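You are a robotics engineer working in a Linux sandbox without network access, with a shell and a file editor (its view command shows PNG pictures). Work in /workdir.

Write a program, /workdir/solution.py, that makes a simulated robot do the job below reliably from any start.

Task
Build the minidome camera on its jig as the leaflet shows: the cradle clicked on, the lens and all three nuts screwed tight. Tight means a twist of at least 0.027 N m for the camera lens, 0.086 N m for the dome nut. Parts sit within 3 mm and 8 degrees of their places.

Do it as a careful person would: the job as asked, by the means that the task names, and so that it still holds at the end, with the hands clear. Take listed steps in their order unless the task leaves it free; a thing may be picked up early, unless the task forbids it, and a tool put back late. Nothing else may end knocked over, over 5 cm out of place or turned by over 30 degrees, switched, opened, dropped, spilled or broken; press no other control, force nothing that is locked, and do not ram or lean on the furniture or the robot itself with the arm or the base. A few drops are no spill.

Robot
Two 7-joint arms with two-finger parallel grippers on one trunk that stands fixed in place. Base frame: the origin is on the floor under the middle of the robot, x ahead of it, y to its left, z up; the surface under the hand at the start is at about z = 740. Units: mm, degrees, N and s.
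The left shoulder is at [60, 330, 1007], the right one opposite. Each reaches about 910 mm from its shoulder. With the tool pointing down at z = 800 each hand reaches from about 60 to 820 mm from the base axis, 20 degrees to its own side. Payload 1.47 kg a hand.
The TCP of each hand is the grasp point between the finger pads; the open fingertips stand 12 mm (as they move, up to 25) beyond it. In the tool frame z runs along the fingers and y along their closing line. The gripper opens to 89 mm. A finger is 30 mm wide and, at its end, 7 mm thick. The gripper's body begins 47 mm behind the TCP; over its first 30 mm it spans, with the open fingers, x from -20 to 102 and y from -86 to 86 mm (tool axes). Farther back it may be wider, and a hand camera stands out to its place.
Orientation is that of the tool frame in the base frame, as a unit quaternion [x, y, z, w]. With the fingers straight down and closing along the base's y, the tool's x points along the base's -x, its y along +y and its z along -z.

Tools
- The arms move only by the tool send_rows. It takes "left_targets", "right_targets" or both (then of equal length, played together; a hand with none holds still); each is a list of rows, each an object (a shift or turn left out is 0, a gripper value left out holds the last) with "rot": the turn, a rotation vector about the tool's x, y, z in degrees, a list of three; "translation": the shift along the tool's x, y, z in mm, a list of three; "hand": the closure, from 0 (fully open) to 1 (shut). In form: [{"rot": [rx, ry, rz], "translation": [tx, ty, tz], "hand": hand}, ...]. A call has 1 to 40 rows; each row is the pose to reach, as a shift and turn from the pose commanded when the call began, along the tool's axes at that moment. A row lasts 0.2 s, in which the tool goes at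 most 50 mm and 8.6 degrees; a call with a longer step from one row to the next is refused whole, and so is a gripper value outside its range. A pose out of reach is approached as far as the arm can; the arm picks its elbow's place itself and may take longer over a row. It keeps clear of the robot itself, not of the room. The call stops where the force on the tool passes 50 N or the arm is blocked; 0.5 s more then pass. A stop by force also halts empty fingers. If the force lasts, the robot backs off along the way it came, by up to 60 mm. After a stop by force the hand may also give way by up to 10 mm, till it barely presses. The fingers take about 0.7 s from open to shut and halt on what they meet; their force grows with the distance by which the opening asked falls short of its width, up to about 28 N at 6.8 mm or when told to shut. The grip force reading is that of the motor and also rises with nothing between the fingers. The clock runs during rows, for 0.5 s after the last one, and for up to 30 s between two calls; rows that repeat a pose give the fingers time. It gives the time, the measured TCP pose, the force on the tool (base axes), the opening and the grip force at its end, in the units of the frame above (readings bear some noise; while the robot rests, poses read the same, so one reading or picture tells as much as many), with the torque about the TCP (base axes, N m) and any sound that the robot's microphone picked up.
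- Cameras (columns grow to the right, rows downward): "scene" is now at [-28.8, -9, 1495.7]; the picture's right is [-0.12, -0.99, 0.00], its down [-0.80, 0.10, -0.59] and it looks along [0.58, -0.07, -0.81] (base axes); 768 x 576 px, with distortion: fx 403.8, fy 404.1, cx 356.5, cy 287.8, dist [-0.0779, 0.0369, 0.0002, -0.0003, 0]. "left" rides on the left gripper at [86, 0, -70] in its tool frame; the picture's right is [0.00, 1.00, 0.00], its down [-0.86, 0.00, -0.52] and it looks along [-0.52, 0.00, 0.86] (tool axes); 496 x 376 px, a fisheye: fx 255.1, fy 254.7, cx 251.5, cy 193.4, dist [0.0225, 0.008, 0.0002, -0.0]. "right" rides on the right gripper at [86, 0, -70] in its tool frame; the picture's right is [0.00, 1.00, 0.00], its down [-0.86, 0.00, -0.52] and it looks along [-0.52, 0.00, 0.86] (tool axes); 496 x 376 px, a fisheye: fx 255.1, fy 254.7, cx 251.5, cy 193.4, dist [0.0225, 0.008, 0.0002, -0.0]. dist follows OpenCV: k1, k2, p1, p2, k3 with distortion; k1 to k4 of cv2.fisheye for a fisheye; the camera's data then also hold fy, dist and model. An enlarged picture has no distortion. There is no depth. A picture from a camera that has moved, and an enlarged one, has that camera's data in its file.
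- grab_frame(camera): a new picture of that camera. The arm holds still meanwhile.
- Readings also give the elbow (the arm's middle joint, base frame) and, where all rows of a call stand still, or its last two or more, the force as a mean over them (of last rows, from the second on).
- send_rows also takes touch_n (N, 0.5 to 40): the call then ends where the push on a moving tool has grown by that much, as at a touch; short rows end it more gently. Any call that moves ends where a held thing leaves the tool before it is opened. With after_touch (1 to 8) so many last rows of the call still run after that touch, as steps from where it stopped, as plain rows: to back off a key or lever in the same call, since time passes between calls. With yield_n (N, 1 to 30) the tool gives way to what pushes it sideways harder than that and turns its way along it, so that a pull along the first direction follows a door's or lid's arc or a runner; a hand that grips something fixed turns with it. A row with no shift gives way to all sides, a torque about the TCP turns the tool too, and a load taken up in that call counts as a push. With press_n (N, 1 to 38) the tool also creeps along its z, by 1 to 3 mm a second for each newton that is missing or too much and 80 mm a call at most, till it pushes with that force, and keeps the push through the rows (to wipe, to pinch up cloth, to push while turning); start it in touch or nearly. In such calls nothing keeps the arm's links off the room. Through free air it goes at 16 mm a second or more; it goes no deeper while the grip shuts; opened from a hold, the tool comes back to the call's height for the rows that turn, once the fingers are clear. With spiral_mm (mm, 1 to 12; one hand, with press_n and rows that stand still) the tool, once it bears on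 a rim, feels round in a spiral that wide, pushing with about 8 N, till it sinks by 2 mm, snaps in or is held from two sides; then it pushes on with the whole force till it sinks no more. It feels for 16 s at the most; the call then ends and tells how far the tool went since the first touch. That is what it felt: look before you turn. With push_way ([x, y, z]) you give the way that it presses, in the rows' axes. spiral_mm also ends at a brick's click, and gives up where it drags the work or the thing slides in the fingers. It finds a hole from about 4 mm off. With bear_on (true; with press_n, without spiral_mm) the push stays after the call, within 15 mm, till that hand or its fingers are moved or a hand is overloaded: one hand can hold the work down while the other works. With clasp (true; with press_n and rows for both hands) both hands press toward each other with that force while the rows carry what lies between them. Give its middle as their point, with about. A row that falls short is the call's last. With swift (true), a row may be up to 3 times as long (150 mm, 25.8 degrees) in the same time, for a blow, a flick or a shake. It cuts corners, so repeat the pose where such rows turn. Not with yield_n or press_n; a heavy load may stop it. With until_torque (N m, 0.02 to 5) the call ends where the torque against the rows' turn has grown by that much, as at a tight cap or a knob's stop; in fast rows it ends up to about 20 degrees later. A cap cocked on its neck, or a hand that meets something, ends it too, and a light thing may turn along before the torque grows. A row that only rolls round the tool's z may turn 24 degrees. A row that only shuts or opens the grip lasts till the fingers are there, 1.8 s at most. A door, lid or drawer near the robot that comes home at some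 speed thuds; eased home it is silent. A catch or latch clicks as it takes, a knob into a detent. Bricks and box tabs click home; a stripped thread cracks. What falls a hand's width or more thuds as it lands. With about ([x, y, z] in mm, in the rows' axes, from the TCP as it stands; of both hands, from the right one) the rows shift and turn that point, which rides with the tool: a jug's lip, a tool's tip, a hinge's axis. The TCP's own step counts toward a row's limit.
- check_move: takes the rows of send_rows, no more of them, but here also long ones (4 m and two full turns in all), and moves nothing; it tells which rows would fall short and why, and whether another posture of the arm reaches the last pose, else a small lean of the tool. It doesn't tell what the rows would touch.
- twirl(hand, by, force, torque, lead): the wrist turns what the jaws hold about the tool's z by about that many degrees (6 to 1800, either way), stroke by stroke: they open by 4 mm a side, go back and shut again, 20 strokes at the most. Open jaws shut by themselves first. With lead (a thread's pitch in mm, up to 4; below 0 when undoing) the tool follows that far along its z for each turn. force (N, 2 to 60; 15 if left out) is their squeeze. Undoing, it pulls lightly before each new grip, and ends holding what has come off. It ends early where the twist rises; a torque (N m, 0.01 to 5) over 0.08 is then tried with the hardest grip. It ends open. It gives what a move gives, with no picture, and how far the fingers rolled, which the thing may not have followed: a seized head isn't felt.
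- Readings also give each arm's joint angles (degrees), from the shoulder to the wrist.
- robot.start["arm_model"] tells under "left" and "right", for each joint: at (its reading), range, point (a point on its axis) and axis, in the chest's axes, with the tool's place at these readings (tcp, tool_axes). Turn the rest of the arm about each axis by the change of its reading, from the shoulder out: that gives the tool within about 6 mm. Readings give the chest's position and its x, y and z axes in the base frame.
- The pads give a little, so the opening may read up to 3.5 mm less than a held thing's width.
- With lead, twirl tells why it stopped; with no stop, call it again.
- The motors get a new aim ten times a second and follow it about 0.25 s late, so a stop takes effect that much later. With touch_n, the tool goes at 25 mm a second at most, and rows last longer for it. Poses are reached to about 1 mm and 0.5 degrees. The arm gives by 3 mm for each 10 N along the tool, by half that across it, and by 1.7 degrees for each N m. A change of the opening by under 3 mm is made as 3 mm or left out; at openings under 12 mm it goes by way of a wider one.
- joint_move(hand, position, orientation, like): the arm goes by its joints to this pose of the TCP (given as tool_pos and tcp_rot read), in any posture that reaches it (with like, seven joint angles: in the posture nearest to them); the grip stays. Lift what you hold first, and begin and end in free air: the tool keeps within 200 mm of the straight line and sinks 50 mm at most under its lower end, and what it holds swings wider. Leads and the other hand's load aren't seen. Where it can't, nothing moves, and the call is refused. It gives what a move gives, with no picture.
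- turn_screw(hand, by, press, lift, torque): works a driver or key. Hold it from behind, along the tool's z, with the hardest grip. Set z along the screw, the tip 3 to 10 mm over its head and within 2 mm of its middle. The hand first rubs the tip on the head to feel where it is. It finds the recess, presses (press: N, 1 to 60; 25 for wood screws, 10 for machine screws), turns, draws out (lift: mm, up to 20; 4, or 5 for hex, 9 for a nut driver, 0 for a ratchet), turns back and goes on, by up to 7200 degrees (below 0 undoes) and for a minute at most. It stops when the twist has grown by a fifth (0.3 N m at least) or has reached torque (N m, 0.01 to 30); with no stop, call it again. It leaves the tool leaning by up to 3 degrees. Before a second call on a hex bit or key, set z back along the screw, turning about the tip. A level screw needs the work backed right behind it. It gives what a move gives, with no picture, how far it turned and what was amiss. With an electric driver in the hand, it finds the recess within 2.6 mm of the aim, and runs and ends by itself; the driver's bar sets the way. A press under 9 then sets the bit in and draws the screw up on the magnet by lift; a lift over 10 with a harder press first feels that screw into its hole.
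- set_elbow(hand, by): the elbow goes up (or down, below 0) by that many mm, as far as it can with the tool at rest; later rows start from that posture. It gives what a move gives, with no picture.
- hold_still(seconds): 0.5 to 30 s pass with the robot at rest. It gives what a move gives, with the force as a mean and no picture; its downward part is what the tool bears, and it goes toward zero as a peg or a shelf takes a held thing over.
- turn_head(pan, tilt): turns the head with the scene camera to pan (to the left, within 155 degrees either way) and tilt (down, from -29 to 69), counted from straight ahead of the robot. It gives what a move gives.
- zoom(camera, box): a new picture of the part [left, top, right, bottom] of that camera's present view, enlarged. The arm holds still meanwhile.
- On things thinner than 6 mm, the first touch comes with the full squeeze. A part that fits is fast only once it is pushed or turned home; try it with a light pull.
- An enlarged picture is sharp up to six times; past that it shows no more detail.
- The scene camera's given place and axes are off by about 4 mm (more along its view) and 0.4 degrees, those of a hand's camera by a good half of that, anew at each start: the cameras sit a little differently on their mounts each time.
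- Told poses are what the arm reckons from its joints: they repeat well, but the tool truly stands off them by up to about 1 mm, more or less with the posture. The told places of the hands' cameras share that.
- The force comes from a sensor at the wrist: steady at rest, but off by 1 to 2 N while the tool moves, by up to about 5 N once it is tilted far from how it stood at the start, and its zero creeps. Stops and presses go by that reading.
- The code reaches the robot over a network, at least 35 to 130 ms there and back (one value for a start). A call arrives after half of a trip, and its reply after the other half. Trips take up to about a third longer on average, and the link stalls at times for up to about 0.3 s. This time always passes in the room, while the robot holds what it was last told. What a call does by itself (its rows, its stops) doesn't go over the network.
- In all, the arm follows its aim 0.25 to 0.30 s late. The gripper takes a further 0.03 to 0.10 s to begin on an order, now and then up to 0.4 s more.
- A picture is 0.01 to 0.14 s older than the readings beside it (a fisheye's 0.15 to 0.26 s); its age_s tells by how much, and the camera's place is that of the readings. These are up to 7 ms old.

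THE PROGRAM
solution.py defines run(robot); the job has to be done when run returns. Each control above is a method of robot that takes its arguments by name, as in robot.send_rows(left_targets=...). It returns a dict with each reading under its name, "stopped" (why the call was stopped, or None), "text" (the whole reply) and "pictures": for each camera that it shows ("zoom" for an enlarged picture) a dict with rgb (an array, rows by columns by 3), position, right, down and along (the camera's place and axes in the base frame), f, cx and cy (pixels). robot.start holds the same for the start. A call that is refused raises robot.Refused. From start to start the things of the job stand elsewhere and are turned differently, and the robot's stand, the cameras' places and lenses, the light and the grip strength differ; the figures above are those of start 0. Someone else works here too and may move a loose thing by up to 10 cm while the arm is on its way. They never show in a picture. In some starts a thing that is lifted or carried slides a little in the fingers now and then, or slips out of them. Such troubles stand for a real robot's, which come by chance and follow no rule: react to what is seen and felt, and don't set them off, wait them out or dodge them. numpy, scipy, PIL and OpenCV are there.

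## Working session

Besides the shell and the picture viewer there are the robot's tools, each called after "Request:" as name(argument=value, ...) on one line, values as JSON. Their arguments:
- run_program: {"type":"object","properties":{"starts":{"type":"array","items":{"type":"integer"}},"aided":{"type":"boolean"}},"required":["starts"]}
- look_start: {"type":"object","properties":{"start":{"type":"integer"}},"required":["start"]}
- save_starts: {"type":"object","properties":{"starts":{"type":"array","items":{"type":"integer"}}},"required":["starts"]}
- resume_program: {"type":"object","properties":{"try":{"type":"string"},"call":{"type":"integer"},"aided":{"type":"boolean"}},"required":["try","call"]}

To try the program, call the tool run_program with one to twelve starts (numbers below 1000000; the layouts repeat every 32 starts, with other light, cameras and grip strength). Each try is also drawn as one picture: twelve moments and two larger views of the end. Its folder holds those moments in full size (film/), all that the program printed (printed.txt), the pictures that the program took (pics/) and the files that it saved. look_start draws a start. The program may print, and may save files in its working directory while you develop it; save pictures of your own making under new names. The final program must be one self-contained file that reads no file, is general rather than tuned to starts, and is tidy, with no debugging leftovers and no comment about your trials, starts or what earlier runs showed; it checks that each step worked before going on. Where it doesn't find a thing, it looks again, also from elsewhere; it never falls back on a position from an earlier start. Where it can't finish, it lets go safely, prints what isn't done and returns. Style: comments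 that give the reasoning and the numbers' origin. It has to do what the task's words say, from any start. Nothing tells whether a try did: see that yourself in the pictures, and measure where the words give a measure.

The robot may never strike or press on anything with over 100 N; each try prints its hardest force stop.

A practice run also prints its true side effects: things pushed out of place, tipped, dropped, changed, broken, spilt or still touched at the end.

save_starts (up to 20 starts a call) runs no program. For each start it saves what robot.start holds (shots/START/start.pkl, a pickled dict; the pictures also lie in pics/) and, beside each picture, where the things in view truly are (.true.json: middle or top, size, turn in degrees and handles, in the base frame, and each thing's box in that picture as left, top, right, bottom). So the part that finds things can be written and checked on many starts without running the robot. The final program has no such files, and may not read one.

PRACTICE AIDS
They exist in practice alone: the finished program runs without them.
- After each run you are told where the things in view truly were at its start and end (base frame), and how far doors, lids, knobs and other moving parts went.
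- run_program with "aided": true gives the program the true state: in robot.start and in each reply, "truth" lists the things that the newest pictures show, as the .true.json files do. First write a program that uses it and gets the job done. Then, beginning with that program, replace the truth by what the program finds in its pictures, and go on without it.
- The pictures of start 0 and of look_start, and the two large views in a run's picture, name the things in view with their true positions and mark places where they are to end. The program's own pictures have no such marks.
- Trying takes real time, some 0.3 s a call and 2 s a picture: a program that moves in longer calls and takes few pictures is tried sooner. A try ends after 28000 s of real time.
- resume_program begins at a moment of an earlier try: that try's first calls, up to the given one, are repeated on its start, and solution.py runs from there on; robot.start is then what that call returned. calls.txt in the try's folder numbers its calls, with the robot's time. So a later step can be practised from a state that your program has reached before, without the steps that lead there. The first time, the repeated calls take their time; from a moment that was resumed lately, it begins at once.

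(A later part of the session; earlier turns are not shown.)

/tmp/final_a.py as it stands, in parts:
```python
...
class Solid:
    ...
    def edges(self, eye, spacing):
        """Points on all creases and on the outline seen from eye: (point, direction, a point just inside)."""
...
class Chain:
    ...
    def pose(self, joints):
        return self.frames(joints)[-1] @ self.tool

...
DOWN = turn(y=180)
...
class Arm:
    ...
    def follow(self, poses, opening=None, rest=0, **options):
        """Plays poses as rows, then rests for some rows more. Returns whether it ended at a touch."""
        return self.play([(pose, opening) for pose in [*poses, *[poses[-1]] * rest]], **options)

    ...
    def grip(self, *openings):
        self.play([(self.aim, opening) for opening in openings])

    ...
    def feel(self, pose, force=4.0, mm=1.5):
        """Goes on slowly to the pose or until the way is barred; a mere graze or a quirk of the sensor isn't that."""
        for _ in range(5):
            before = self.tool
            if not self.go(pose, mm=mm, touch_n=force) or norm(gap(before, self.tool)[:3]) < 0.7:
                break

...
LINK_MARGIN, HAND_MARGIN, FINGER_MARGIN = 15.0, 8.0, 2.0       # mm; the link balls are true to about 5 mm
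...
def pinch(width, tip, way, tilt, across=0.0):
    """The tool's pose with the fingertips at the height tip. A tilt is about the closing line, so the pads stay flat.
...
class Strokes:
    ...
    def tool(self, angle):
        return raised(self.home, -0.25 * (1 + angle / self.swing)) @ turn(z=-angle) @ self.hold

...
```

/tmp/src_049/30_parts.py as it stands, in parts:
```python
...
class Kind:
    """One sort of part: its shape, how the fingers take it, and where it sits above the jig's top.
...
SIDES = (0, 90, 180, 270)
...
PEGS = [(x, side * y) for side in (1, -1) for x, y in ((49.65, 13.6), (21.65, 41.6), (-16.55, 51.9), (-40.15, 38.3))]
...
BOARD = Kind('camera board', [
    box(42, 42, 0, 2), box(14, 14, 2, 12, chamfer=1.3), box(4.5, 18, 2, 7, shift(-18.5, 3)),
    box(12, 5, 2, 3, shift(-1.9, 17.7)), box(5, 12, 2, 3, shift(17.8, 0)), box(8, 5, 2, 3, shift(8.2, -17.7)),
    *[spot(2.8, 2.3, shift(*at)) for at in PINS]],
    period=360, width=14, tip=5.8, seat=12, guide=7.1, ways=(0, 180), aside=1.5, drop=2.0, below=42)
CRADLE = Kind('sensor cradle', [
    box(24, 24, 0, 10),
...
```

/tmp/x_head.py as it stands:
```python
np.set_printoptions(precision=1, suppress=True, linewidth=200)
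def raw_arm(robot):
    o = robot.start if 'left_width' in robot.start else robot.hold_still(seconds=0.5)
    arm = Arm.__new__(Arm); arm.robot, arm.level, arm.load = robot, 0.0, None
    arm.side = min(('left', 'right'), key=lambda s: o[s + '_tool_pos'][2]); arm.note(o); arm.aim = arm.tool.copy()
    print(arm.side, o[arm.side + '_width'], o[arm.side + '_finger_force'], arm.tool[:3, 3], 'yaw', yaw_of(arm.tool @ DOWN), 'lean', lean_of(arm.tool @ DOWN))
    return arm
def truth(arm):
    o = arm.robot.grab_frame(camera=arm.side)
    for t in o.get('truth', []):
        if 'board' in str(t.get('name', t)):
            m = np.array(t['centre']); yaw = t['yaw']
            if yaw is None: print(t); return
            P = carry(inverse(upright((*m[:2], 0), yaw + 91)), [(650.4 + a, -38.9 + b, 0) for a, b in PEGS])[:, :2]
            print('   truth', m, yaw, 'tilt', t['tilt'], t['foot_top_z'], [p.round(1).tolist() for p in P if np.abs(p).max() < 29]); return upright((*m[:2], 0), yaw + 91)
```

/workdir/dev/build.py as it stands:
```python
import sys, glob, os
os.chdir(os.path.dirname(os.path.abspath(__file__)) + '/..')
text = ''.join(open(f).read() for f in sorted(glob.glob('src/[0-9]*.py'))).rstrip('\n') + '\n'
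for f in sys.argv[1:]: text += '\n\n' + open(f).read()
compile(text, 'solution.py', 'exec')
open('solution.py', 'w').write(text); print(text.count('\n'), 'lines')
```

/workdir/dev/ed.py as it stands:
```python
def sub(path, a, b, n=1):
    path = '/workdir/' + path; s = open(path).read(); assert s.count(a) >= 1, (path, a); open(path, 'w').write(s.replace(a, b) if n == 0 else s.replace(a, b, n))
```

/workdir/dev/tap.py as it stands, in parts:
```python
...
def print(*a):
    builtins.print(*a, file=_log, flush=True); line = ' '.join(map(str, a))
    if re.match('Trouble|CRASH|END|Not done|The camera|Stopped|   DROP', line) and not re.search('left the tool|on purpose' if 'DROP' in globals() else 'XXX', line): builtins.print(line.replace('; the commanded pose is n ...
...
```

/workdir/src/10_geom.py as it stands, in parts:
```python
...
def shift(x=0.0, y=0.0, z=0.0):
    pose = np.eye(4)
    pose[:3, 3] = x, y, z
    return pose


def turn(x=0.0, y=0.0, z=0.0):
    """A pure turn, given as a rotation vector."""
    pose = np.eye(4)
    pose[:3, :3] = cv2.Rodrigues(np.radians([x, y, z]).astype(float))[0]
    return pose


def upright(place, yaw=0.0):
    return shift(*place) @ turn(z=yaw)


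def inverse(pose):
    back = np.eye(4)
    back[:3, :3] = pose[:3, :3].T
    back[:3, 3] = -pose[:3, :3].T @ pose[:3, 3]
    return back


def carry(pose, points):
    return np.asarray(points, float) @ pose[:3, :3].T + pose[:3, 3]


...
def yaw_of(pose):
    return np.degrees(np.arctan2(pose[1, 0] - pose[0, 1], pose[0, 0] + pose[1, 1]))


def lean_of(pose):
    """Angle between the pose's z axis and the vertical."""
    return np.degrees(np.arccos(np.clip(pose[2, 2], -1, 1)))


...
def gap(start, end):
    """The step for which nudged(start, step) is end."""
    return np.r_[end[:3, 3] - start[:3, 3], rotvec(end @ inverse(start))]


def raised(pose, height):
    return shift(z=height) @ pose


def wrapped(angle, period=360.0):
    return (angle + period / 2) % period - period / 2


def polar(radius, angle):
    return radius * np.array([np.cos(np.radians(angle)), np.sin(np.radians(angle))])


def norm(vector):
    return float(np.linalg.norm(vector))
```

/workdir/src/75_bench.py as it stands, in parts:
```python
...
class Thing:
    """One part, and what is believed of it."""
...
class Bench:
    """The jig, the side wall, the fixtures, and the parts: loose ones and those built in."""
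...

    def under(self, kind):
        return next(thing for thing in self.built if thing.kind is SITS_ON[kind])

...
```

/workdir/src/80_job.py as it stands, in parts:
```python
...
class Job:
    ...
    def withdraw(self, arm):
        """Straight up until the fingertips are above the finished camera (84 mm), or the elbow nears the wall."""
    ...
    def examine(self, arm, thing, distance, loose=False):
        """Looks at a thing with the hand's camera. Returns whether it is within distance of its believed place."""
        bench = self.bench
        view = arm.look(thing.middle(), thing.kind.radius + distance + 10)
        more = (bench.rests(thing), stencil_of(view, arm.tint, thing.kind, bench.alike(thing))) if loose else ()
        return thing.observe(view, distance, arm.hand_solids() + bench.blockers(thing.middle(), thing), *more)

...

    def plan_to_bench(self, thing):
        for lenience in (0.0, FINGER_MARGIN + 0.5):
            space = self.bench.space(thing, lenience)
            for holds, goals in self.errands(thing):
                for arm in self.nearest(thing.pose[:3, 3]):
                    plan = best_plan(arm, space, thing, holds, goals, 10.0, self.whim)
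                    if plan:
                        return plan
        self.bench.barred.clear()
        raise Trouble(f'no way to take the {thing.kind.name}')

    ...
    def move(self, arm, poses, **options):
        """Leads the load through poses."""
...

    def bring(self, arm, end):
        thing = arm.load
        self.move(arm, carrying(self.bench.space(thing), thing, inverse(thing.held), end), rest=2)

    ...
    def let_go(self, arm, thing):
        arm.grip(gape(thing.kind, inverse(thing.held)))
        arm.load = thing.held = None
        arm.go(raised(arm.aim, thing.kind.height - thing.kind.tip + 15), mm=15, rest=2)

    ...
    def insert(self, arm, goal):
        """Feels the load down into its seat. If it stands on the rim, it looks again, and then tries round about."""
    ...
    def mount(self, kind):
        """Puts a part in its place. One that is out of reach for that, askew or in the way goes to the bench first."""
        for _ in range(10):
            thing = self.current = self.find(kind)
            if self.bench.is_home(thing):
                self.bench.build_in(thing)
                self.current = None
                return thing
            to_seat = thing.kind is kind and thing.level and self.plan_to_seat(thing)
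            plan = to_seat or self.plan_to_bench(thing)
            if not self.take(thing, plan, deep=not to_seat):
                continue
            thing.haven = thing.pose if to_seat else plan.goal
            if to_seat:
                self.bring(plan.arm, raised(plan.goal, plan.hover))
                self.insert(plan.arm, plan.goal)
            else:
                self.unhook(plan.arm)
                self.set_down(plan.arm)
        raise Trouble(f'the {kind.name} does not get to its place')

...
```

Request:
resume_program(try="053_start29", call=72, aided=true)

```text
start 29: the program ran to its end; ended at 158 s after 30 calls; force stops 0; side effects: md board is still touched; picture: runs/056_start29/film.png
truly, at the start (base frame, mm): dome base middle [394.0, 280.0, 756.0], turned -75.0 degrees; blue sealing ring middle [748.0, 151.0, 754.0], turned -90.0 degrees; camera board middle [671.0, -68.0, 758.0], turned 159.0 degrees; sensor block middle [567.0, 226.0, 750.0], turned -60.0 degrees; infrared ring middle [370.0, -83.0, 744.0], turned 167.0 degrees; lens hood middle [805.0, -298.0, 745.0], turned 122.0 degrees; dome cover middle [605.0, -294.0, 768.0], turned -44.0 degrees; sensor cradle middle [805.0, 269.0, 749.0], turned 134.0 degrees; camera lens middle [767.0, -399.0, 749.0], turned 18.0 degrees; dome nut middle [790.0, -200.0, 747.0], turned 36.0 degrees; dome nut middle [757.0, -437.0, 747.0], turned -36.0 degrees; dome nut middle [640.0, -416.0, 747.0], turned -37.0 degrees; yellow network plug middle [661.0, 426.0, 746.0], turned -90.0 degrees; green power plug middle [660.0, 491.0, 746.0], turned -90.0 degrees
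truly, at the end (base frame, mm): dome base middle [394.0, 280.0, 756.0], turned -75.0 degrees; blue sealing ring middle [748.0, 151.0, 754.0], turned -90.0 degrees; camera board middle [674.0, -68.0, 757.0], turned 157.0 degrees; sensor block middle [567.0, 226.0, 750.0], turned -60.0 degrees; infrared ring middle [370.0, -83.0, 744.0], turned 167.0 degrees; lens hood middle [805.0, -298.0, 745.0], turned 122.0 degrees; dome cover middle [605.0, -294.0, 768.0], turned -44.0 degrees; sensor cradle middle [805.0, 269.0, 749.0], turned 134.0 degrees; camera lens middle [767.0, -399.0, 749.0], turned 18.0 degrees; dome nut middle [790.0, -200.0, 747.0], turned 36.0 degrees; dome nut middle [757.0, -437.0, 747.0], turned -36.0 degrees; dome nut middle [640.0, -416.0, 747.0], turned -37.0 degrees; leaflet middle [945.0, -39.0, 873.0], turned -90.0 degrees; dome screw carton middle [988.0, -314.0, 777.0], turned -87.0 degrees; drying sachet carton middle [878.0, -414.0, 757.0], turned -152.0 degrees
right 16.0 0.6 [669.3 -75.8 782. ] yaw 68.90496737309073 lean 0.16197739853668333
   truth [672. -68. 757.] 159.0 tilt 0 [751.0, 764.0] [[-24.2, 21.1], [11.7, 4.3]]
up d [-0.   0.1  0. ] F [-2.4  4.2 -3.4] w 15.1
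up d [0.1 0.1 0. ] F [-5.1  7.7 -7.3] w 15.1
up d [0.  0.2 0. ] F [ -6.2   9.2 -10.4] w 15.1
up d [0.  0.2 0. ] F [ -8.   10.9 -13.3] w 14.8
up d [-0.1  0.1  0.1] F [ -9.3  12.5 -16.2] w 14.8
up d [ 0.5 -0.7  6.4] F [ 1.8 -1.7 -1. ] w 8.1
   truth [672. -69. 757.] 159.0 tilt 0 [751.0, 764.0] [[-25.1, 20.7], [10.8, 4.0]]
regrip d [1.2 0.2 0.8] F [0.8 2.7 0.7] w 14.0
side d [1.2 0.2 0.8] F [4.2 1.3 1. ] w 14.0
side d [1.  0.4 0.8] F [ 8.1 -1.7  3.4] w 14.0
side d [0.9 0.4 0.8] F [10.1 -2.2  4.2] w 14.0
side d [0.9 0.5 0.8] F [12.3 -2.3  5.4] w 14.0
side d [0.7 0.6 0.8] F [16.6 -5.5  7.2] w 14.0
side d [0.3 0.7 1. ] F [19.4 -6.1  7.8] w 14.0
side d [0.  0.8 1. ] F [22.  -6.8  9. ] w 14.0
side d [-1.6  1.   0.3] F [23.4 -8.3  8.8] w 14.0
side d [-4.3  1.1 -0.2] F [21.4 -6.4  7.7] w 14.0
side d [-4.8  1.1 -0.3] F [23.3 -6.5  8.1] w 14.0
side d [-7.6  1.4 -1.1] F [21.2 -6.6  6.4] w 14.0
side d [-7.8  1.4 -1.2] F [23.5 -6.8  6.8] w 14.0
side d [-9.8  1.7 -1.6] F [24.4 -7.9  6.9] w 14.0
side d [-9.9  1.7 -1.6] F [ 28.4 -10.6   9.2] w 14.0
side d [-10.    1.8  -1.6] F [ 31.9 -11.6  10. ] w 14.0
side d [-10.1   1.8  -1.7] F [ 34.4 -12.5  11.4] w 14.0
   truth [674. -68. 757.] 157.0 tilt 0 [751.0, 764.0] [[-24.1, 18.3], [12.3, 2.9]]
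```

```bash
cd /workdir; cat > /tmp/x2.py <<'E'
def run(robot):
    arm = raw_arm(robot); arm.grip(12, 0); home = arm.tool.copy()
    B = upright((0, 0, 0), 229 if arm.side == 'left' else 250)[:3, :3]
    def show(w): print(w, 'd', B.T @ (arm.tool[:3, 3] - home[:3, 3]), 'yaw %.1f' % wrapped(yaw_of(arm.tool @ DOWN) - yaw_of(home @ DOWN)), 'F', B.T @ arm.force, 'Tz %.2f' % arm.torque[2], 'w', arm.opening)
    def go(ps, **k):
        try: arm.follow(ps, **k)
        except Trouble as t: print('T', str(t)[:70])
    way = B @ np.array([-1.0, 0, 0] if arm.side == 'left' else [0, -1.0, 0])
    for k in range(12):
        if arm.opening < 5: break
        go([shift(*np.clip((44 - norm(arm.force)) / 4, -1, 3) * way) @ arm.aim], rest=4); show('side')
    truth(arm)
    for k in range(6):
        if arm.opening < 5: break
        p = shift(*np.clip((38 - norm(arm.force)) / 4, -2, 3) * way) @ arm.aim
        go([p @ turn(z=a) for a in (4, 8, 8, 4, 0, -4, -8, -8, -4, 0) * 2], rest=2); show('wig')
    truth(arm)
E
python3 dev/build.py /tmp/x_head.py /tmp/x2.py
```

```text
2248 lines
```

Request:
resume_program(try="053_start26", call=46, aided=true)

```text
start 26: the program ran to its end; ended at 126 s after 17 calls; force stops 0; side effects: none; picture: runs/057_start26/film.png
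truly, at the start (base frame, mm): dome base middle [566.0, 200.0, 756.0], turned -172.0 degrees; blue sealing ring middle [748.0, 151.0, 754.0], turned -90.0 degrees; camera board middle [607.0, 11.0, 757.0], turned 138.0 degrees; sensor block middle [413.0, -37.0, 750.0], turned 0.0 degrees; infrared ring middle [765.0, -136.0, 744.0], turned -108.0 degrees; lens hood middle [504.0, -12.0, 745.0], turned 81.0 degrees; dome cover middle [635.0, -280.0, 768.0], turned 120.0 degrees; sensor cradle middle [563.0, 335.0, 749.0], turned -98.0 degrees; camera lens middle [525.0, -129.0, 749.0], turned 65.0 degrees; dome nut middle [364.0, -92.0, 747.0], turned 105.0 degrees; dome nut middle [538.0, -387.0, 747.0], turned -102.0 degrees; dome nut middle [785.0, -212.0, 747.0], turned -90.0 degrees; yellow network plug middle [661.0, 426.0, 746.0], turned -90.0 degrees
truly, at the end (base frame, mm): dome base middle [566.0, 200.0, 756.0], turned -172.0 degrees; blue sealing ring middle [748.0, 151.0, 754.0], turned -90.0 degrees; camera board middle [608.0, 13.0, 757.0], turned 136.0 degrees; sensor block middle [413.0, -37.0, 750.0], turned 0.0 degrees; infrared ring middle [765.0, -136.0, 744.0], turned -108.0 degrees; lens hood middle [504.0, -12.0, 745.0], turned 81.0 degrees; dome cover middle [635.0, -280.0, 768.0], turned 120.0 degrees; sensor cradle middle [563.0, 335.0, 749.0], turned -98.0 degrees; camera lens middle [525.0, -129.0, 749.0], turned 65.0 degrees; dome nut middle [364.0, -92.0, 747.0], turned 105.0 degrees; dome nut middle [538.0, -387.0, 747.0], turned -102.0 degrees; dome nut middle [785.0, -212.0, 747.0], turned -90.0 degrees; leaflet middle [931.0, -34.0, 873.0], turned -87.0 degrees; yellow network plug middle [661.0, 426.0, 746.0], turned -90.0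 degrees
left 15.7 0.1 [601.7  16.5 784.8] yaw 138.16359002704806 lean 1.0313967474949992
side d [-0.1  0.   0.1] yaw 0.0 F [ 1.9 -1.8  0.1] Tz -0.10 w 14.1
side d [-0.3  0.   0.1] yaw -0.1 F [ 5.2 -4.4  1.3] Tz -0.05 w 14.1
side d [-0.4  0.   0.1] yaw -0.4 F [ 8.  -3.8  2. ] Tz -0.02 w 14.1
side d [-0.6  0.   0. ] yaw -0.5 F [11.3 -8.   4.5] Tz -0.04 w 14.1
side d [-1.   0.2 -0.2] yaw -0.8 F [14.6 -8.4  5.3] Tz -0.06 w 14.1
side d [-1.2  0.3 -0.2] yaw -0.9 F [17.  -9.   5.4] Tz -0.13 w 14.1
side d [-1.4  0.4 -0.2] yaw -1.1 F [19.3 -9.7  5.2] Tz -0.11 w 14.1
side d [-1.5  0.3 -0.1] yaw -1.3 F [ 22.5 -10.4   6.2] Tz -0.16 w 14.1
side d [-1.7  0.4 -0.1] yaw -1.5 F [24.9 -9.5  5.3] Tz -0.16 w 14.1
side d [-1.9  0.5 -0.2] yaw -1.6 F [ 27.4 -10.9   5.9] Tz -0.18 w 14.1
side d [-2.3  0.5 -0.1] yaw -1.9 F [ 31.  -12.2   6.8] Tz -0.21 w 14.1
side d [-2.5  0.5 -0.2] yaw -2.1 F [ 32.7 -12.5   7.4] Tz -0.20 w 14.1
   truth [607.  12. 757.] 137.0 tilt 1 [751.0, 764.0] [[-18.7, 19.3], [7.2, 10.8]]
wig d [-2.9  0.6  0. ] yaw -2.0 F [ 33.1 -13.6   8. ] Tz -0.27 w 14.1
T stopped in row 14 (left hand): the held thing left the tool; the comma
wig d [-36.8   1.4   0. ] yaw -5.3 F [0.2 0.1 0.1] Tz 0.00 w 0.0
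   truth [608.  13. 757.] 136.0 tilt 1 [751.0, 764.0] [[-17.6, 18.9], [8.4, 10.9]]
```

Request:
resume_program(try="053_start29", call=72, aided=true)

```text
start 29: the program ran to its end; ended at 129 s after 8 calls; force stops 0; side effects: none; picture: runs/058_start29/film.png
truly, at the start (base frame, mm): dome base middle [394.0, 280.0, 756.0], turned -75.0 degrees; blue sealing ring middle [748.0, 151.0, 754.0], turned -90.0 degrees; camera board middle [671.0, -68.0, 758.0], turned 159.0 degrees; sensor block middle [567.0, 226.0, 750.0], turned -60.0 degrees; infrared ring middle [370.0, -83.0, 744.0], turned 167.0 degrees; lens hood middle [805.0, -298.0, 745.0], turned 122.0 degrees; dome cover middle [605.0, -294.0, 768.0], turned -44.0 degrees; sensor cradle middle [805.0, 269.0, 749.0], turned 134.0 degrees; camera lens middle [767.0, -399.0, 749.0], turned 18.0 degrees; dome nut middle [790.0, -200.0, 747.0], turned 36.0 degrees; dome nut middle [757.0, -437.0, 747.0], turned -36.0 degrees; dome nut middle [640.0, -416.0, 747.0], turned -37.0 degrees; yellow network plug middle [661.0, 426.0, 746.0], turned -90.0 degrees; green power plug middle [660.0, 491.0, 746.0], turned -90.0 degrees
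truly, at the end (base frame, mm): dome base middle [394.0, 280.0, 756.0], turned -75.0 degrees; blue sealing ring middle [748.0, 151.0, 754.0], turned -90.0 degrees; camera board middle [672.0, -69.0, 757.0], turned 158.0 degrees; sensor block middle [567.0, 226.0, 750.0], turned -60.0 degrees; infrared ring middle [370.0, -83.0, 744.0], turned 167.0 degrees; lens hood middle [805.0, -298.0, 745.0], turned 122.0 degrees; dome cover middle [605.0, -294.0, 768.0], turned -44.0 degrees; sensor cradle middle [805.0, 269.0, 749.0], turned 134.0 degrees; camera lens middle [767.0, -399.0, 749.0], turned 18.0 degrees; dome nut middle [790.0, -200.0, 747.0], turned 36.0 degrees; leaflet middle [945.0, -39.0, 873.0], turned -90.0 degrees; drying sachet carton middle [878.0, -414.0, 757.0], turned -152.0 degrees; dome screw carton middle [988.0, -314.0, 777.0], turned -87.0 degrees
right 16.0 0.6 [669.3 -75.8 782. ] yaw 68.90496737309073 lean 0.16197739853668333
side d [ 0.1 -0.1  0. ] yaw 0.0 F [-5.1  9.3 -4.4] Tz 0.17 w 15.1
side d [ 0.2 -0.2  0. ] yaw -0.2 F [-7.2 15.1 -6.3] Tz 0.20 w 15.1
side d [ 0.3 -0.3  0.1] yaw -0.3 F [-10.4  20.9  -8.9] Tz 0.21 w 15.1
side d [ 0.6 -0.6  0.5] yaw -0.3 F [-11.7  25.2 -10.8] Tz 0.24 w 14.8
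side d [  0.9 -16.7   0.5] yaw -0.3 F [0.2 0.1 0.4] Tz 0.00 w 0.0
   truth [672. -69. 757.] 158.0 tilt 0 [751.0, 764.0] [[-25.5, 20.3], [10.7, 4.2]]
   truth [672. -69. 757.] 158.0 tilt 0 [751.0, 764.0] [[-25.5, 20.3], [10.7, 4.2]]
```

```bash
cd /workdir; cat > /tmp/x3.py <<'E'
def run(robot):
    arm = raw_arm(robot); left = arm.side == 'left'
    board = upright((607, 11.3, 751) if left else (671.8, -68.3, 751), 229 if left else 250); B = board[:3, :3]
    arm.grip(22); arm.go(raised(arm.aim, 15))
    at = min([board @ shift(-13.5 if left else -9) @ pinch(14, 3.5, way, 0) for way in (0, 180)], key=lambda p: norm(gap(arm.aim, p)[3:]))
    arm.go(raised(at, 14), 18.5); arm.feel(at, 4); arm.grip(12, 0); home = arm.tool.copy(); print('short of depth', arm.tool[2, 3] - at[2, 3])
    def show(w): print(w, 'd', B.T @ (arm.tool[:3, 3] - home[:3, 3]), 'F', B.T @ arm.force, 'Tz %.2f' % arm.torque[2], 'w', arm.opening)
    def go(ps, **k):
        try: arm.follow(ps, **k)
        except Trouble as t: print('T', str(t)[:70])
    way = B @ np.array([0, -1.0, 0])
    for k in range(14):
        if arm.opening < 5: break
        go([shift(*np.clip((43 - norm(arm.force)) / 2, -1, 6) * way) @ arm.aim], rest=3 if k < 6 else 39); show('side')
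    truth(arm)
E
python3 dev/build.py /tmp/x_head.py /tmp/x3.py
```

```text
2246 lines
```

Request:
resume_program(try="053_start26", call=46, aided=true)

```text
start 26: the program ran to its end; ended at 105 s after 7 calls; force stops 0; side effects: md board is still touched; picture: runs/059_start26/film.png
truly, at the start (base frame, mm): dome base middle [566.0, 200.0, 756.0], turned -172.0 degrees; blue sealing ring middle [748.0, 151.0, 754.0], turned -90.0 degrees; camera board middle [607.0, 11.0, 757.0], turned 138.0 degrees; sensor block middle [413.0, -37.0, 750.0], turned 0.0 degrees; infrared ring middle [765.0, -136.0, 744.0], turned -108.0 degrees; lens hood middle [504.0, -12.0, 745.0], turned 81.0 degrees; dome cover middle [635.0, -280.0, 768.0], turned 120.0 degrees; sensor cradle middle [563.0, 335.0, 749.0], turned -98.0 degrees; camera lens middle [525.0, -129.0, 749.0], turned 65.0 degrees; dome nut middle [364.0, -92.0, 747.0], turned 105.0 degrees; dome nut middle [538.0, -387.0, 747.0], turned -102.0 degrees; dome nut middle [785.0, -212.0, 747.0], turned -90.0 degrees; yellow network plug middle [661.0, 426.0, 746.0], turned -90.0 degrees
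truly, at the end (base frame, mm): dome base middle [566.0, 200.0, 756.0], turned -172.0 degrees; blue sealing ring middle [748.0, 151.0, 754.0], turned -90.0 degrees; camera board middle [607.0, 11.0, 758.0], turned 138.0 degrees; sensor block middle [413.0, -37.0, 750.0], turned 0.0 degrees; infrared ring middle [765.0, -136.0, 744.0], turned -108.0 degrees; lens hood middle [504.0, -12.0, 745.0], turned 81.0 degrees; dome cover middle [635.0, -280.0, 768.0], turned 120.0 degrees; sensor cradle middle [563.0, 335.0, 749.0], turned -98.0 degrees; camera lens middle [525.0, -129.0, 749.0], turned 65.0 degrees; dome nut middle [364.0, -92.0, 747.0], turned 105.0 degrees; dome nut middle [538.0, -387.0, 747.0], turned -102.0 degrees; dome nut middle [785.0, -212.0, 747.0], turned -90.0 degrees; leaflet middle [931.0, -34.0, 873.0], turned -87.0 degrees; yellow network plug middle [661.0, 426.0, 746.0], turned -90.0 degrees
left 15.7 0.1 [601.7  16.5 784.8] yaw 138.16359002704806 lean 1.0313967474949992
short of depth 8.886610590330406
   truth [607.  11. 758.] 138.0 tilt 4 [750.0, 766.0] [[-19.1, 19.0], [6.6, 10.1]]
```

Request:
resume_program(try="053_start29", call=72, aided=true)

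```text
start 29: the program ran to its end; ended at 156 s after 15 calls; force stops 0; side effects: none; picture: runs/060_start29/film.png
truly, at the start (base frame, mm): dome base middle [394.0, 280.0, 756.0], turned -75.0 degrees; blue sealing ring middle [748.0, 151.0, 754.0], turned -90.0 degrees; camera board middle [671.0, -68.0, 758.0], turned 159.0 degrees; sensor block middle [567.0, 226.0, 750.0], turned -60.0 degrees; infrared ring middle [370.0, -83.0, 744.0], turned 167.0 degrees; lens hood middle [805.0, -298.0, 745.0], turned 122.0 degrees; dome cover middle [605.0, -294.0, 768.0], turned -44.0 degrees; sensor cradle middle [805.0, 269.0, 749.0], turned 134.0 degrees; camera lens middle [767.0, -399.0, 749.0], turned 18.0 degrees; dome nut middle [790.0, -200.0, 747.0], turned 36.0 degrees; dome nut middle [757.0, -437.0, 747.0], turned -36.0 degrees; dome nut middle [640.0, -416.0, 747.0], turned -37.0 degrees; yellow network plug middle [661.0, 426.0, 746.0], turned -90.0 degrees; green power plug middle [660.0, 491.0, 746.0], turned -90.0 degrees
truly, at the end (base frame, mm): dome base middle [394.0, 280.0, 756.0], turned -75.0 degrees; blue sealing ring middle [748.0, 151.0, 754.0], turned -90.0 degrees; camera board middle [667.0, -68.0, 758.0], turned 162.0 degrees; sensor block middle [567.0, 226.0, 750.0], turned -60.0 degrees; infrared ring middle [370.0, -83.0, 744.0], turned 167.0 degrees; dome cover middle [605.0, -294.0, 768.0], turned -44.0 degrees; sensor cradle middle [805.0, 269.0, 749.0], turned 134.0 degrees; camera lens middle [767.0, -399.0, 749.0], turned 18.0 degrees; dome nut middle [790.0, -200.0, 747.0], turned 36.0 degrees; leaflet middle [945.0, -39.0, 873.0], turned -90.0 degrees; dome screw carton middle [988.0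, -314.0, 777.0], turned -87.0 degrees
right 16.0 0.6 [669.3 -75.8 782. ] yaw 68.90496737309073 lean 0.16197739853668333
short of depth 3.1866105903303605
side d [ 0.1 -0.4  0. ] F [-4.3  9.4  0.5] Tz 0.04 w 14.0
side d [-0.1 -0.7  0. ] F [-9.5 20.9  0.3] Tz 0.19 w 14.0
side d [ 0.4 -1.3 -0.1] F [-11.7  29.9  -3.4] Tz 0.26 w 14.0
T stopped in row 4 (right hand): the held thing left the tool; the comma
side d [ 0.7 -1.7 -0.1] F [-2.1  4.6  0.3] Tz 0.07 w 14.0
side d [ 0.8 -2.1 -0.1] F [-6.4 14.3  0.2] Tz 0.09 w 14.0
side d [ 1.  -2.5  0. ] F [-11.3  23.4  -4.5] Tz 0.21 w 14.0
side d [ 1.4 -4.1  0.3] F [-13.5  31.5  -7.1] Tz 0.44 w 14.0
side d [ 1.6 -5.9  0.4] F [-13.8  34.8  -8.7] Tz 0.55 w 14.0
T stopped in row 37 (right hand): the held thing left the tool; the comm
side d [  1.  -26.9   0.8] F [0.2 0.2 0.2] Tz 0.00 w 0.0
   truth [667. -68. 758.] 162.0 tilt 0 [751.0, 764.0] [[-24.5, 27.1], [10.5, 8.5]]
```

```bash
cd /workdir; cat > /tmp/x4.py <<'E'
def run(robot):
    arm = raw_arm(robot); left = arm.side == 'left'
    def go(ps, **k):
        try: arm.follow(ps, **k)
        except Trouble as t: print('T', str(t)[:70])
    for attempt in range(3):
        arm.grip(22); arm.go(raised(arm.aim, 15)); board = raised(truth(arm), 751); B = board[:3, :3]
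        ats = [board @ shift(-3 if left else -1) @ pinch(14, 2.5, way, tilt) for way in (0, 180) for tilt in (24, -24)]
        at = min([p for p in ats if (B.T @ p[:3, 2])[0] < 0], key=lambda p: norm(gap(arm.aim, p)[3:]))
        arm.go(raised(at, 14), 19); arm.feel(at, 4, mm=2); arm.grip(12, 0); home = arm.tool.copy(); print('short of depth', arm.tool[2, 3] - at[2, 3])
        zero = arm.force.copy(); way = B @ np.array([0, -1.0, 0])
        for k in range(10):
            if arm.opening < 5: break
            go([shift(*np.clip((32 + (arm.force - zero) @ way) / 2, -1, 6) * way) @ arm.aim], rest=3 if k < 4 else 29)
            if k > 2: print('d', B.T @ (arm.tool[:3, 3] - home[:3, 3]), 'F', B.T @ (arm.force - zero), 'Tz %.2f' % arm.torque[2], 'w', arm.opening)
        go([arm.tool.copy()], rest=2)
    truth(arm)
E
python3 dev/build.py /tmp/x_head.py /tmp/x4.py
```

```text
2248 lines
```

Request:
resume_program(try="053_start29", call=72, aided=true)

```text
start 29: the program ran to its end; ended at 276 s after 52 calls; force stops 0; side effects: md board is still touched; picture: runs/061_start29/film.png
truly, at the start (base frame, mm): dome base middle [394.0, 280.0, 756.0], turned -75.0 degrees; blue sealing ring middle [748.0, 151.0, 754.0], turned -90.0 degrees; camera board middle [671.0, -68.0, 758.0], turned 159.0 degrees; sensor block middle [567.0, 226.0, 750.0], turned -60.0 degrees; infrared ring middle [370.0, -83.0, 744.0], turned 167.0 degrees; lens hood middle [805.0, -298.0, 745.0], turned 122.0 degrees; dome cover middle [605.0, -294.0, 768.0], turned -44.0 degrees; sensor cradle middle [805.0, 269.0, 749.0], turned 134.0 degrees; camera lens middle [767.0, -399.0, 749.0], turned 18.0 degrees; dome nut middle [790.0, -200.0, 747.0], turned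 36.0 degrees; dome nut middle [757.0, -437.0, 747.0], turned -36.0 degrees; dome nut middle [640.0, -416.0, 747.0], turned -37.0 degrees; yellow network plug middle [661.0, 426.0, 746.0], turned -90.0 degrees; green power plug middle [660.0, 491.0, 746.0], turned -90.0 degrees
truly, at the end (base frame, mm): dome base middle [394.0, 280.0, 756.0], turned -75.0 degrees; blue sealing ring middle [748.0, 151.0, 754.0], turned -90.0 degrees; camera board middle [664.0, -69.0, 758.0], turned 175.0 degrees; sensor block middle [567.0, 226.0, 750.0], turned -60.0 degrees; infrared ring middle [370.0, -83.0, 744.0], turned 167.0 degrees; dome cover middle [605.0, -294.0, 768.0], turned -44.0 degrees; sensor cradle middle [805.0, 269.0, 749.0], turned 134.0 degrees; camera lens middle [767.0, -399.0, 749.0], turned 18.0 degrees; dome nut middle [757.0, -437.0, 747.0], turned -36.0 degrees; dome nut middle [640.0, -416.0, 747.0], turned -37.0 degrees; leaflet middle [945.0, -39.0, 873.0], turned -90.0 degrees; dome screw carton middle [988.0, -314.0, 777.0], turned -87.0 degrees
right 16.0 0.6 [669.3 -75.8 782. ] yaw 68.90496737309073 lean 0.16197739853668333
   truth [671. -68. 757.] 159.0 tilt 0 [751.0, 764.0] [[-24.5, 22.0], [11.4, 5.3]]
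short of depth 1.3358493768985227
d [ 0.9 -1.6 -0.2] F [-14.4  30.3  -7.3] Tz 0.10 w 14.0
d [ 0.8 -2.9 -0.2] F [-14.5  30.7  -7.6] Tz 0.17 w 13.7
d [ 0.9 -3.7 -0.1] F [-13.5  28.7  -6.7] Tz 0.18 w 14.0
d [ 1.2 -5.   0.1] F [-13.9  29.8  -7.5] Tz 0.17 w 14.0
d [ 1.4 -5.6  0.2] F [-12.8  30.6  -7.5] Tz 0.22 w 14.0
d [ 1.6 -5.8  0.3] F [-13.4  31.3  -7.8] Tz 0.26 w 14.0
d [ 1.7 -6.   0.3] F [-13.3  31.1  -7.6] Tz 0.32 w 14.0
   truth [667. -68. 758.] 164.0 tilt 0 [751.0, 764.0] [[-23.5, 27.9], [10.8, 8.1]]
short of depth 0.6358493768984772
d [ 0.8 -1.3  0.2] F [-13.8  30.5  -9.5] Tz 0.08 w 14.0
d [ 1.5 -1.8  0.5] F [-13.5  31.6  -9.2] Tz 0.17 w 13.7
d [ 1.7 -1.9  0.5] F [-13.   31.3  -9.2] Tz 0.25 w 14.0
d [ 1.7 -2.1  0.5] F [-12.8  30.8  -8.7] Tz 0.28 w 14.0
d [ 1.8 -2.3  0.6] F [-13.   31.8  -9.4] Tz 0.30 w 14.0
d [ 1.8 -2.5  0.6] F [-12.4  31.7  -8.1] Tz 0.32 w 14.0
d [ 1.8 -2.6  0.7] F [-12.1  31.4  -7.9] Tz 0.36 w 14.3
   truth [665. -69. 758.] 169.0 tilt 0 [751.0, 764.0] [[10.1, 8.9], [26.9, -26.9]]
short of depth 0.7358493768984999
d [ 0.4 -1.7 -0.1] F [-12.5  31.8  -9.2] Tz 0.12 w 13.7
d [ 0.5 -1.9 -0.1] F [-11.8  31.1  -8.8] Tz 0.20 w 13.7
d [ 0.7 -2.   0. ] F [-11.3  30.8  -8.4] Tz 0.25 w 14.0
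d [ 0.7 -2.4  0. ] F [-12.1  32.3  -9.3] Tz 0.31 w 14.0
d [ 0.7 -2.5  0. ] F [-11.8  32.   -9.1] Tz 0.34 w 14.0
d [ 0.9 -2.7  0.1] F [-11.5  31.5  -8.7] Tz 0.35 w 14.0
d [ 0.9 -2.8  0.1] F [-11.3  31.1  -8.7] Tz 0.36 w 14.3
   truth [664. -69. 758.] 175.0 tilt 0 [751.0, 764.0] [[10.9, 8.8], [23.9, -28.6]]
```

Request:
resume_program(try="053_start26", call=46, aided=true)

```text
start 26: the program ran to its end; ended at 265 s after 52 calls; force stops 0; side effects: md board is still touched; picture: runs/062_start26/film.png
truly, at the start (base frame, mm): dome base middle [566.0, 200.0, 756.0], turned -172.0 degrees; blue sealing ring middle [748.0, 151.0, 754.0], turned -90.0 degrees; camera board middle [607.0, 11.0, 757.0], turned 138.0 degrees; sensor block middle [413.0, -37.0, 750.0], turned 0.0 degrees; infrared ring middle [765.0, -136.0, 744.0], turned -108.0 degrees; lens hood middle [504.0, -12.0, 745.0], turned 81.0 degrees; dome cover middle [635.0, -280.0, 768.0], turned 120.0 degrees; sensor cradle middle [563.0, 335.0, 749.0], turned -98.0 degrees; camera lens middle [525.0, -129.0, 749.0], turned 65.0 degrees; dome nut middle [364.0, -92.0, 747.0], turned 105.0 degrees; dome nut middle [538.0, -387.0, 747.0], turned -102.0 degrees; dome nut middle [785.0, -212.0, 747.0], turned -90.0 degrees; yellow network plug middle [661.0, 426.0, 746.0], turned -90.0 degrees
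truly, at the end (base frame, mm): dome base middle [566.0, 200.0, 756.0], turned -172.0 degrees; blue sealing ring middle [748.0, 151.0, 754.0], turned -90.0 degrees; camera board middle [602.0, 12.0, 757.0], turned 147.0 degrees; sensor block middle [413.0, -37.0, 750.0], turned 0.0 degrees; infrared ring middle [765.0, -136.0, 744.0], turned -108.0 degrees; lens hood middle [504.0, -12.0, 745.0], turned 81.0 degrees; dome cover middle [635.0, -280.0, 768.0], turned 120.0 degrees; sensor cradle middle [563.0, 335.0, 749.0], turned -98.0 degrees; camera lens middle [525.0, -129.0, 749.0], turned 65.0 degrees; dome nut middle [364.0, -92.0, 747.0], turned 105.0 degrees; dome nut middle [538.0, -387.0, 747.0], turned -102.0 degrees; dome nut middle [785.0, -212.0, 747.0], turned -90.0 degrees; leaflet middle [931.0, -34.0, 873.0], turned -87.0 degrees; yellow network plug middle [661.0, 426.0, 746.0], turned -90.0 degrees
left 15.7 0.1 [601.7  16.5 784.8] yaw 138.16359002704806 lean 1.0313967474949992
   truth [607.  11. 757.] 138.0 tilt 1 [751.0, 764.0] [[-19.1, 19.0], [6.6, 10.1]]
short of depth 1.4358493768985454
d [-0.  -1.5  0. ] F [-4.  30.5 -6.9] Tz 0.02 w 14.4
d [ 0.  -1.7  0. ] F [-4.7 31.6 -7.4] Tz 0.08 w 14.4
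d [ 0.1 -2.   0. ] F [-4.3 30.4 -6.8] Tz 0.07 w 14.4
d [ 0.6 -2.9  0.3] F [-3.5 31.9 -7.4] Tz 0.13 w 14.4
d [ 0.7 -3.4  0.4] F [-3.4 30.3 -6.6] Tz 0.07 w 14.1
d [ 0.7 -3.7  0.2] F [-3.2 28.9 -5.9] Tz 0.05 w 14.1
d [ 0.8 -4.2  0.2] F [-3.5 31.6 -6.1] Tz 0.12 w 14.1
   truth [604.  13. 757.] 140.0 tilt 1 [751.0, 764.0] [[-18.8, 23.2], [6.6, 13.4]]
short of depth 1.6358493768984772
d [ 0.1 -1.1 -0.1] F [-3.7 32.7 -7.8] Tz 0.07 w 14.4
d [ 0.2 -1.4 -0.1] F [-3.6 32.2 -7.6] Tz 0.06 w 14.4
d [ 0.4 -1.4  0. ] F [-3.4 31.6 -7.3] Tz 0.11 w 14.4
d [ 0.4 -1.5  0. ] F [-3.2 31.5 -7. ] Tz 0.15 w 14.4
d [ 0.3 -1.5  0. ] F [-3.1 30.8 -6.4] Tz 0.12 w 14.1
d [ 0.5 -1.5  0.1] F [-2.8 30.4 -6.2] Tz 0.14 w 14.1
d [ 1.  -2.2  0.1] F [-2.5 32.  -6.2] Tz 0.22 w 14.1
   truth [603.  13. 757.] 144.0 tilt 1 [751.0, 764.0] [[-17.7, 25.3], [7.0, 13.7]]
short of depth 1.6358493768984772
d [ 0.1 -1.3 -0.2] F [-2.  31.6 -7.4] Tz 0.11 w 14.4
d [ 0.2 -1.5 -0.2] F [-2.3 31.9 -7.6] Tz 0.13 w 14.4
d [ 0.2 -1.5 -0.1] F [-1.8 31.6 -7.6] Tz 0.16 w 14.1
d [ 0.2 -1.5 -0.1] F [-1.9 31.1 -7.4] Tz 0.10 w 14.1
d [ 0.2 -1.5 -0.1] F [-1.7 30.8 -7.2] Tz 0.11 w 14.1
d [ 0.3 -1.9 -0.1] F [-1.8 34.8 -9.1] Tz 0.22 w 14.1
d [ 0.3 -1.7  0. ] F [-1.9 30.6 -5.9] Tz 0.16 w 14.4
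   truth [602.  12. 757.] 147.0 tilt 1 [751.0, 764.0] [[-17.7, 26.5], [6.3, 13.7]]
```

```bash
cd /workdir; cp -r src /tmp/src_final_a; python3 - <<'E'
exec(open('dev/ed.py').read())
sub('src/30_parts.py', "CRADLE = Kind('sensor cradle', [", '''# A peg that stands through the board catches on its plug, its socket and the lines along its holes' edges.
# These are the fields between those lines, each as its middle and half its size.
FIELDS = np.array([(0, 0, 21, 12.2), (-4.4, 15, 16.6, 2.8), (19.4, 15, 1.6, 2.8), (0, 19.4, 21, 1.6),
                   (-14.9, -15, 6.1, 2.8), (8.9, -15, 12.1, 2.8), (0, -19.4, 21, 1.6), (0, 0, 7, 7), (-18.5, 3, 2.2, 9)])
CRADLE = Kind('sensor cradle', [''')
sub('src/75_bench.py', "    def under(self, kind):", '''    def next_shove(self, thing):
        """For a board with a peg well inside its outline: the direction and length of the next shove. Else None.

        On a grid of shifts along the board's sides, it counts the steps to where no peg (4 mm in radius) is left in it.
        A peg may stay in a field or leave it, but not enter one. The longest straight run down that count comes first.
        """
        pegs = carry(inverse(thing.pose) @ self.jig, [(*at, 0) for at in PEGS])[:, :2]
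        if self.built or thing.kind is not BOARD or lean_of(thing.pose) > 10 or np.abs(pegs).max(axis=1).min() > 18.5:
            return None
        places = pegs[:, None] - (np.indices((61, 61)).transpose(1, 2, 0) - 30)[:, :, None, None]
        gaps = np.linalg.norm(np.maximum(np.abs(places - FIELDS[:, :2]) - FIELDS[:, 2:], 0), axis=-1)
        passable = np.all((gaps >= np.minimum(gaps[30, 30], 3.3)) | (gaps[30, 30] < 2.5), axis=(2, 3))
        reached, steps = np.all(gaps > 4, axis=(2, 3)), np.zeros((61, 61))
        for _ in range(60):
            steps += ~reached
            reached = ndimage.binary_dilation(reached, mask=passable)
        runs = [(next((k for k in range(30) if steps[30 + (k + 1) * x, 30 + (k + 1) * y] != steps[30, 30] - k - 1), 30),
                 x, y) for x, y in ((1, 0), (-1, 0), (0, 1), (0, -1))]
        length, x, y = max(runs)
        return (thing.pose[:2, :2] @ (x, y), length) if length else None

    def under(self, kind):''')
sub('src/80_job.py', '''    def plan_to_bench(self, thing):
        for lenience in (0.0, FINGER_MARGIN + 0.5):
            space = self.bench.space(thing, lenience)
            for holds, goals in self.errands(thing):
''', '''    def shoves(self, thing):
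        """The same for a board stuck on a peg: a pad faces the way to go, and leans so that its corner gets deep."""
        shove = self.bench.next_shove(thing)
        for asides in ((0, 2, -2), (4, -4), (6, -6)) if shove else ():
            holds = [shift(*polar(aside, way)) @ pinch(BOARD.width, BOARD.tip, way, tilt)
                     for aside, way, tilt in itertools.product(asides, SIDES, (24, -24))]
            yield [hold for hold in holds if abs((thing.pose @ hold)[:2, 1] @ shove[0]) > 0.9], [thing.pose]

    def plan_to_bench(self, thing):
        for errands, lenience in itertools.product((self.shoves, self.errands), (0.0, FINGER_MARGIN + 0.5)):
            space = self.bench.space(thing, lenience)
            for holds, goals in errands(thing):
''')
sub('src/80_job.py', '''    def bring(self, arm, end):''', '''    def shove(self, arm, way, length):
        """Works a stuck board along, lets go and looks again. Under a steady push it creeps by 0.1 to 0.2 mm a second.

        A pad's face bears 32 N before it rides up the plug; along the pads, friction bears half of that.
        """
        thing, zero, start = arm.load, arm.force, arm.tool[:2, 3]
        force = 32 if abs(arm.tool[:2, 1] @ way) > 0.9 else 16
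        for _ in range(18):
            if (arm.tool[:2, 3] - start) @ way > length + 2:      # the fingers give by that much
                break
            missing = force + (arm.force - zero)[:2] @ way
            step = shift(*np.clip(missing / 2, -1, 6) * way)      # the arm's aim leads by half a millimetre a newton
            self.move(arm, [step @ arm.aim @ thing.held], rest=29 if missing < 6 else 3)
        arm.go(arm.tool, rest=2)
        self.let_go(arm, thing)
        thing.sure = self.examine(arm, thing, 8, loose=True)
        self.withdraw(arm)

    def bring(self, arm, end):''')
sub('src/80_job.py', '''                self.insert(plan.arm, plan.goal)
            else:
''', '''                self.insert(plan.arm, plan.goal)
            elif self.bench.next_shove(thing):
                self.shove(plan.arm, *self.bench.next_shove(thing))
            else:
''')
E
cat > /tmp/t_sh.py <<'E'
__file__='/workdir/dev/lib.py'
exec(open('/workdir/dev/lib.py').read())
for n,(x,y,yaw,j) in {5:(665,-66,-120,(650.4,-88.9)),26:(607,11,138,(650.4,-38.9)),29:(671,-68,159,(650.4,-38.9))}.items():
    b=Bench(-480); b.jig=shift(*j,752); t=Thing(BOARD,upright((x,y,751),yaw+91))
    for k in range(6):
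        s=b.next_shove(t); P=carry(inverse(t.pose)@b.jig,[(*a,0) for a in PEGS])[:,:2]
        print(n,[p.round(1).tolist() for p in P if np.abs(p).max()<30], s and (t.pose[:2,:2].T@s[0],s[1]))
        if not s: break
        t.pose=shift(*s[0]*s[1])@t.pose
E
python3 /tmp/t_sh.py; cat > /tmp/tail_sh.py <<'E'
STOP, LIMIT = 1, 620
_shove = Job.shove
def shove(self, arm, way, length):
    t = arm.load; P = lambda: [p.round(1).tolist() for p in carry(inverse(t.pose) @ self.bench.jig, [(*a, 0) for a in PEGS])[:, :2] if np.abs(p).max() < 30]
    print('   SHOVE', P(), 'board way', t.pose[:2, :2].T @ way, length, 'aligned %.1f' % abs(arm.tool[:2, 1] @ way), 'hold', inverse(t.held)[:3, 3]); _shove(self, arm, way, length); print('   SHOVED', P())
Job.shove = shove
E
python3 dev/build.py dev/tap.py /tmp/tail_sh.py
```

```text
5 [[-2.9, 19.8]] None
26 [[-19.1, 19.0], [6.6, 10.1]] (array([-1., -0.]), 8)
26 [[-11.1, 19.0], [14.6, 10.1]] (array([0., 1.]), 2)
26 [[-11.1, 17.0], [14.6, 8.1]] (array([-1., -0.]), 11)
26 [[-0.1, 17.0], [25.6, 8.1]] (array([-0., -1.]), 9)
26 [[-0.1, 26.0], [25.6, 17.1]] None
29 [[-24.5, 22.0], [11.4, 5.3]] (array([ 0., -1.]), 3)
29 [[-24.5, 25.0], [11.4, 8.3]] (array([-1.,  0.]), 14)
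29 [[-10.5, 25.0], [25.4, 8.3]] None
2414 lines
```

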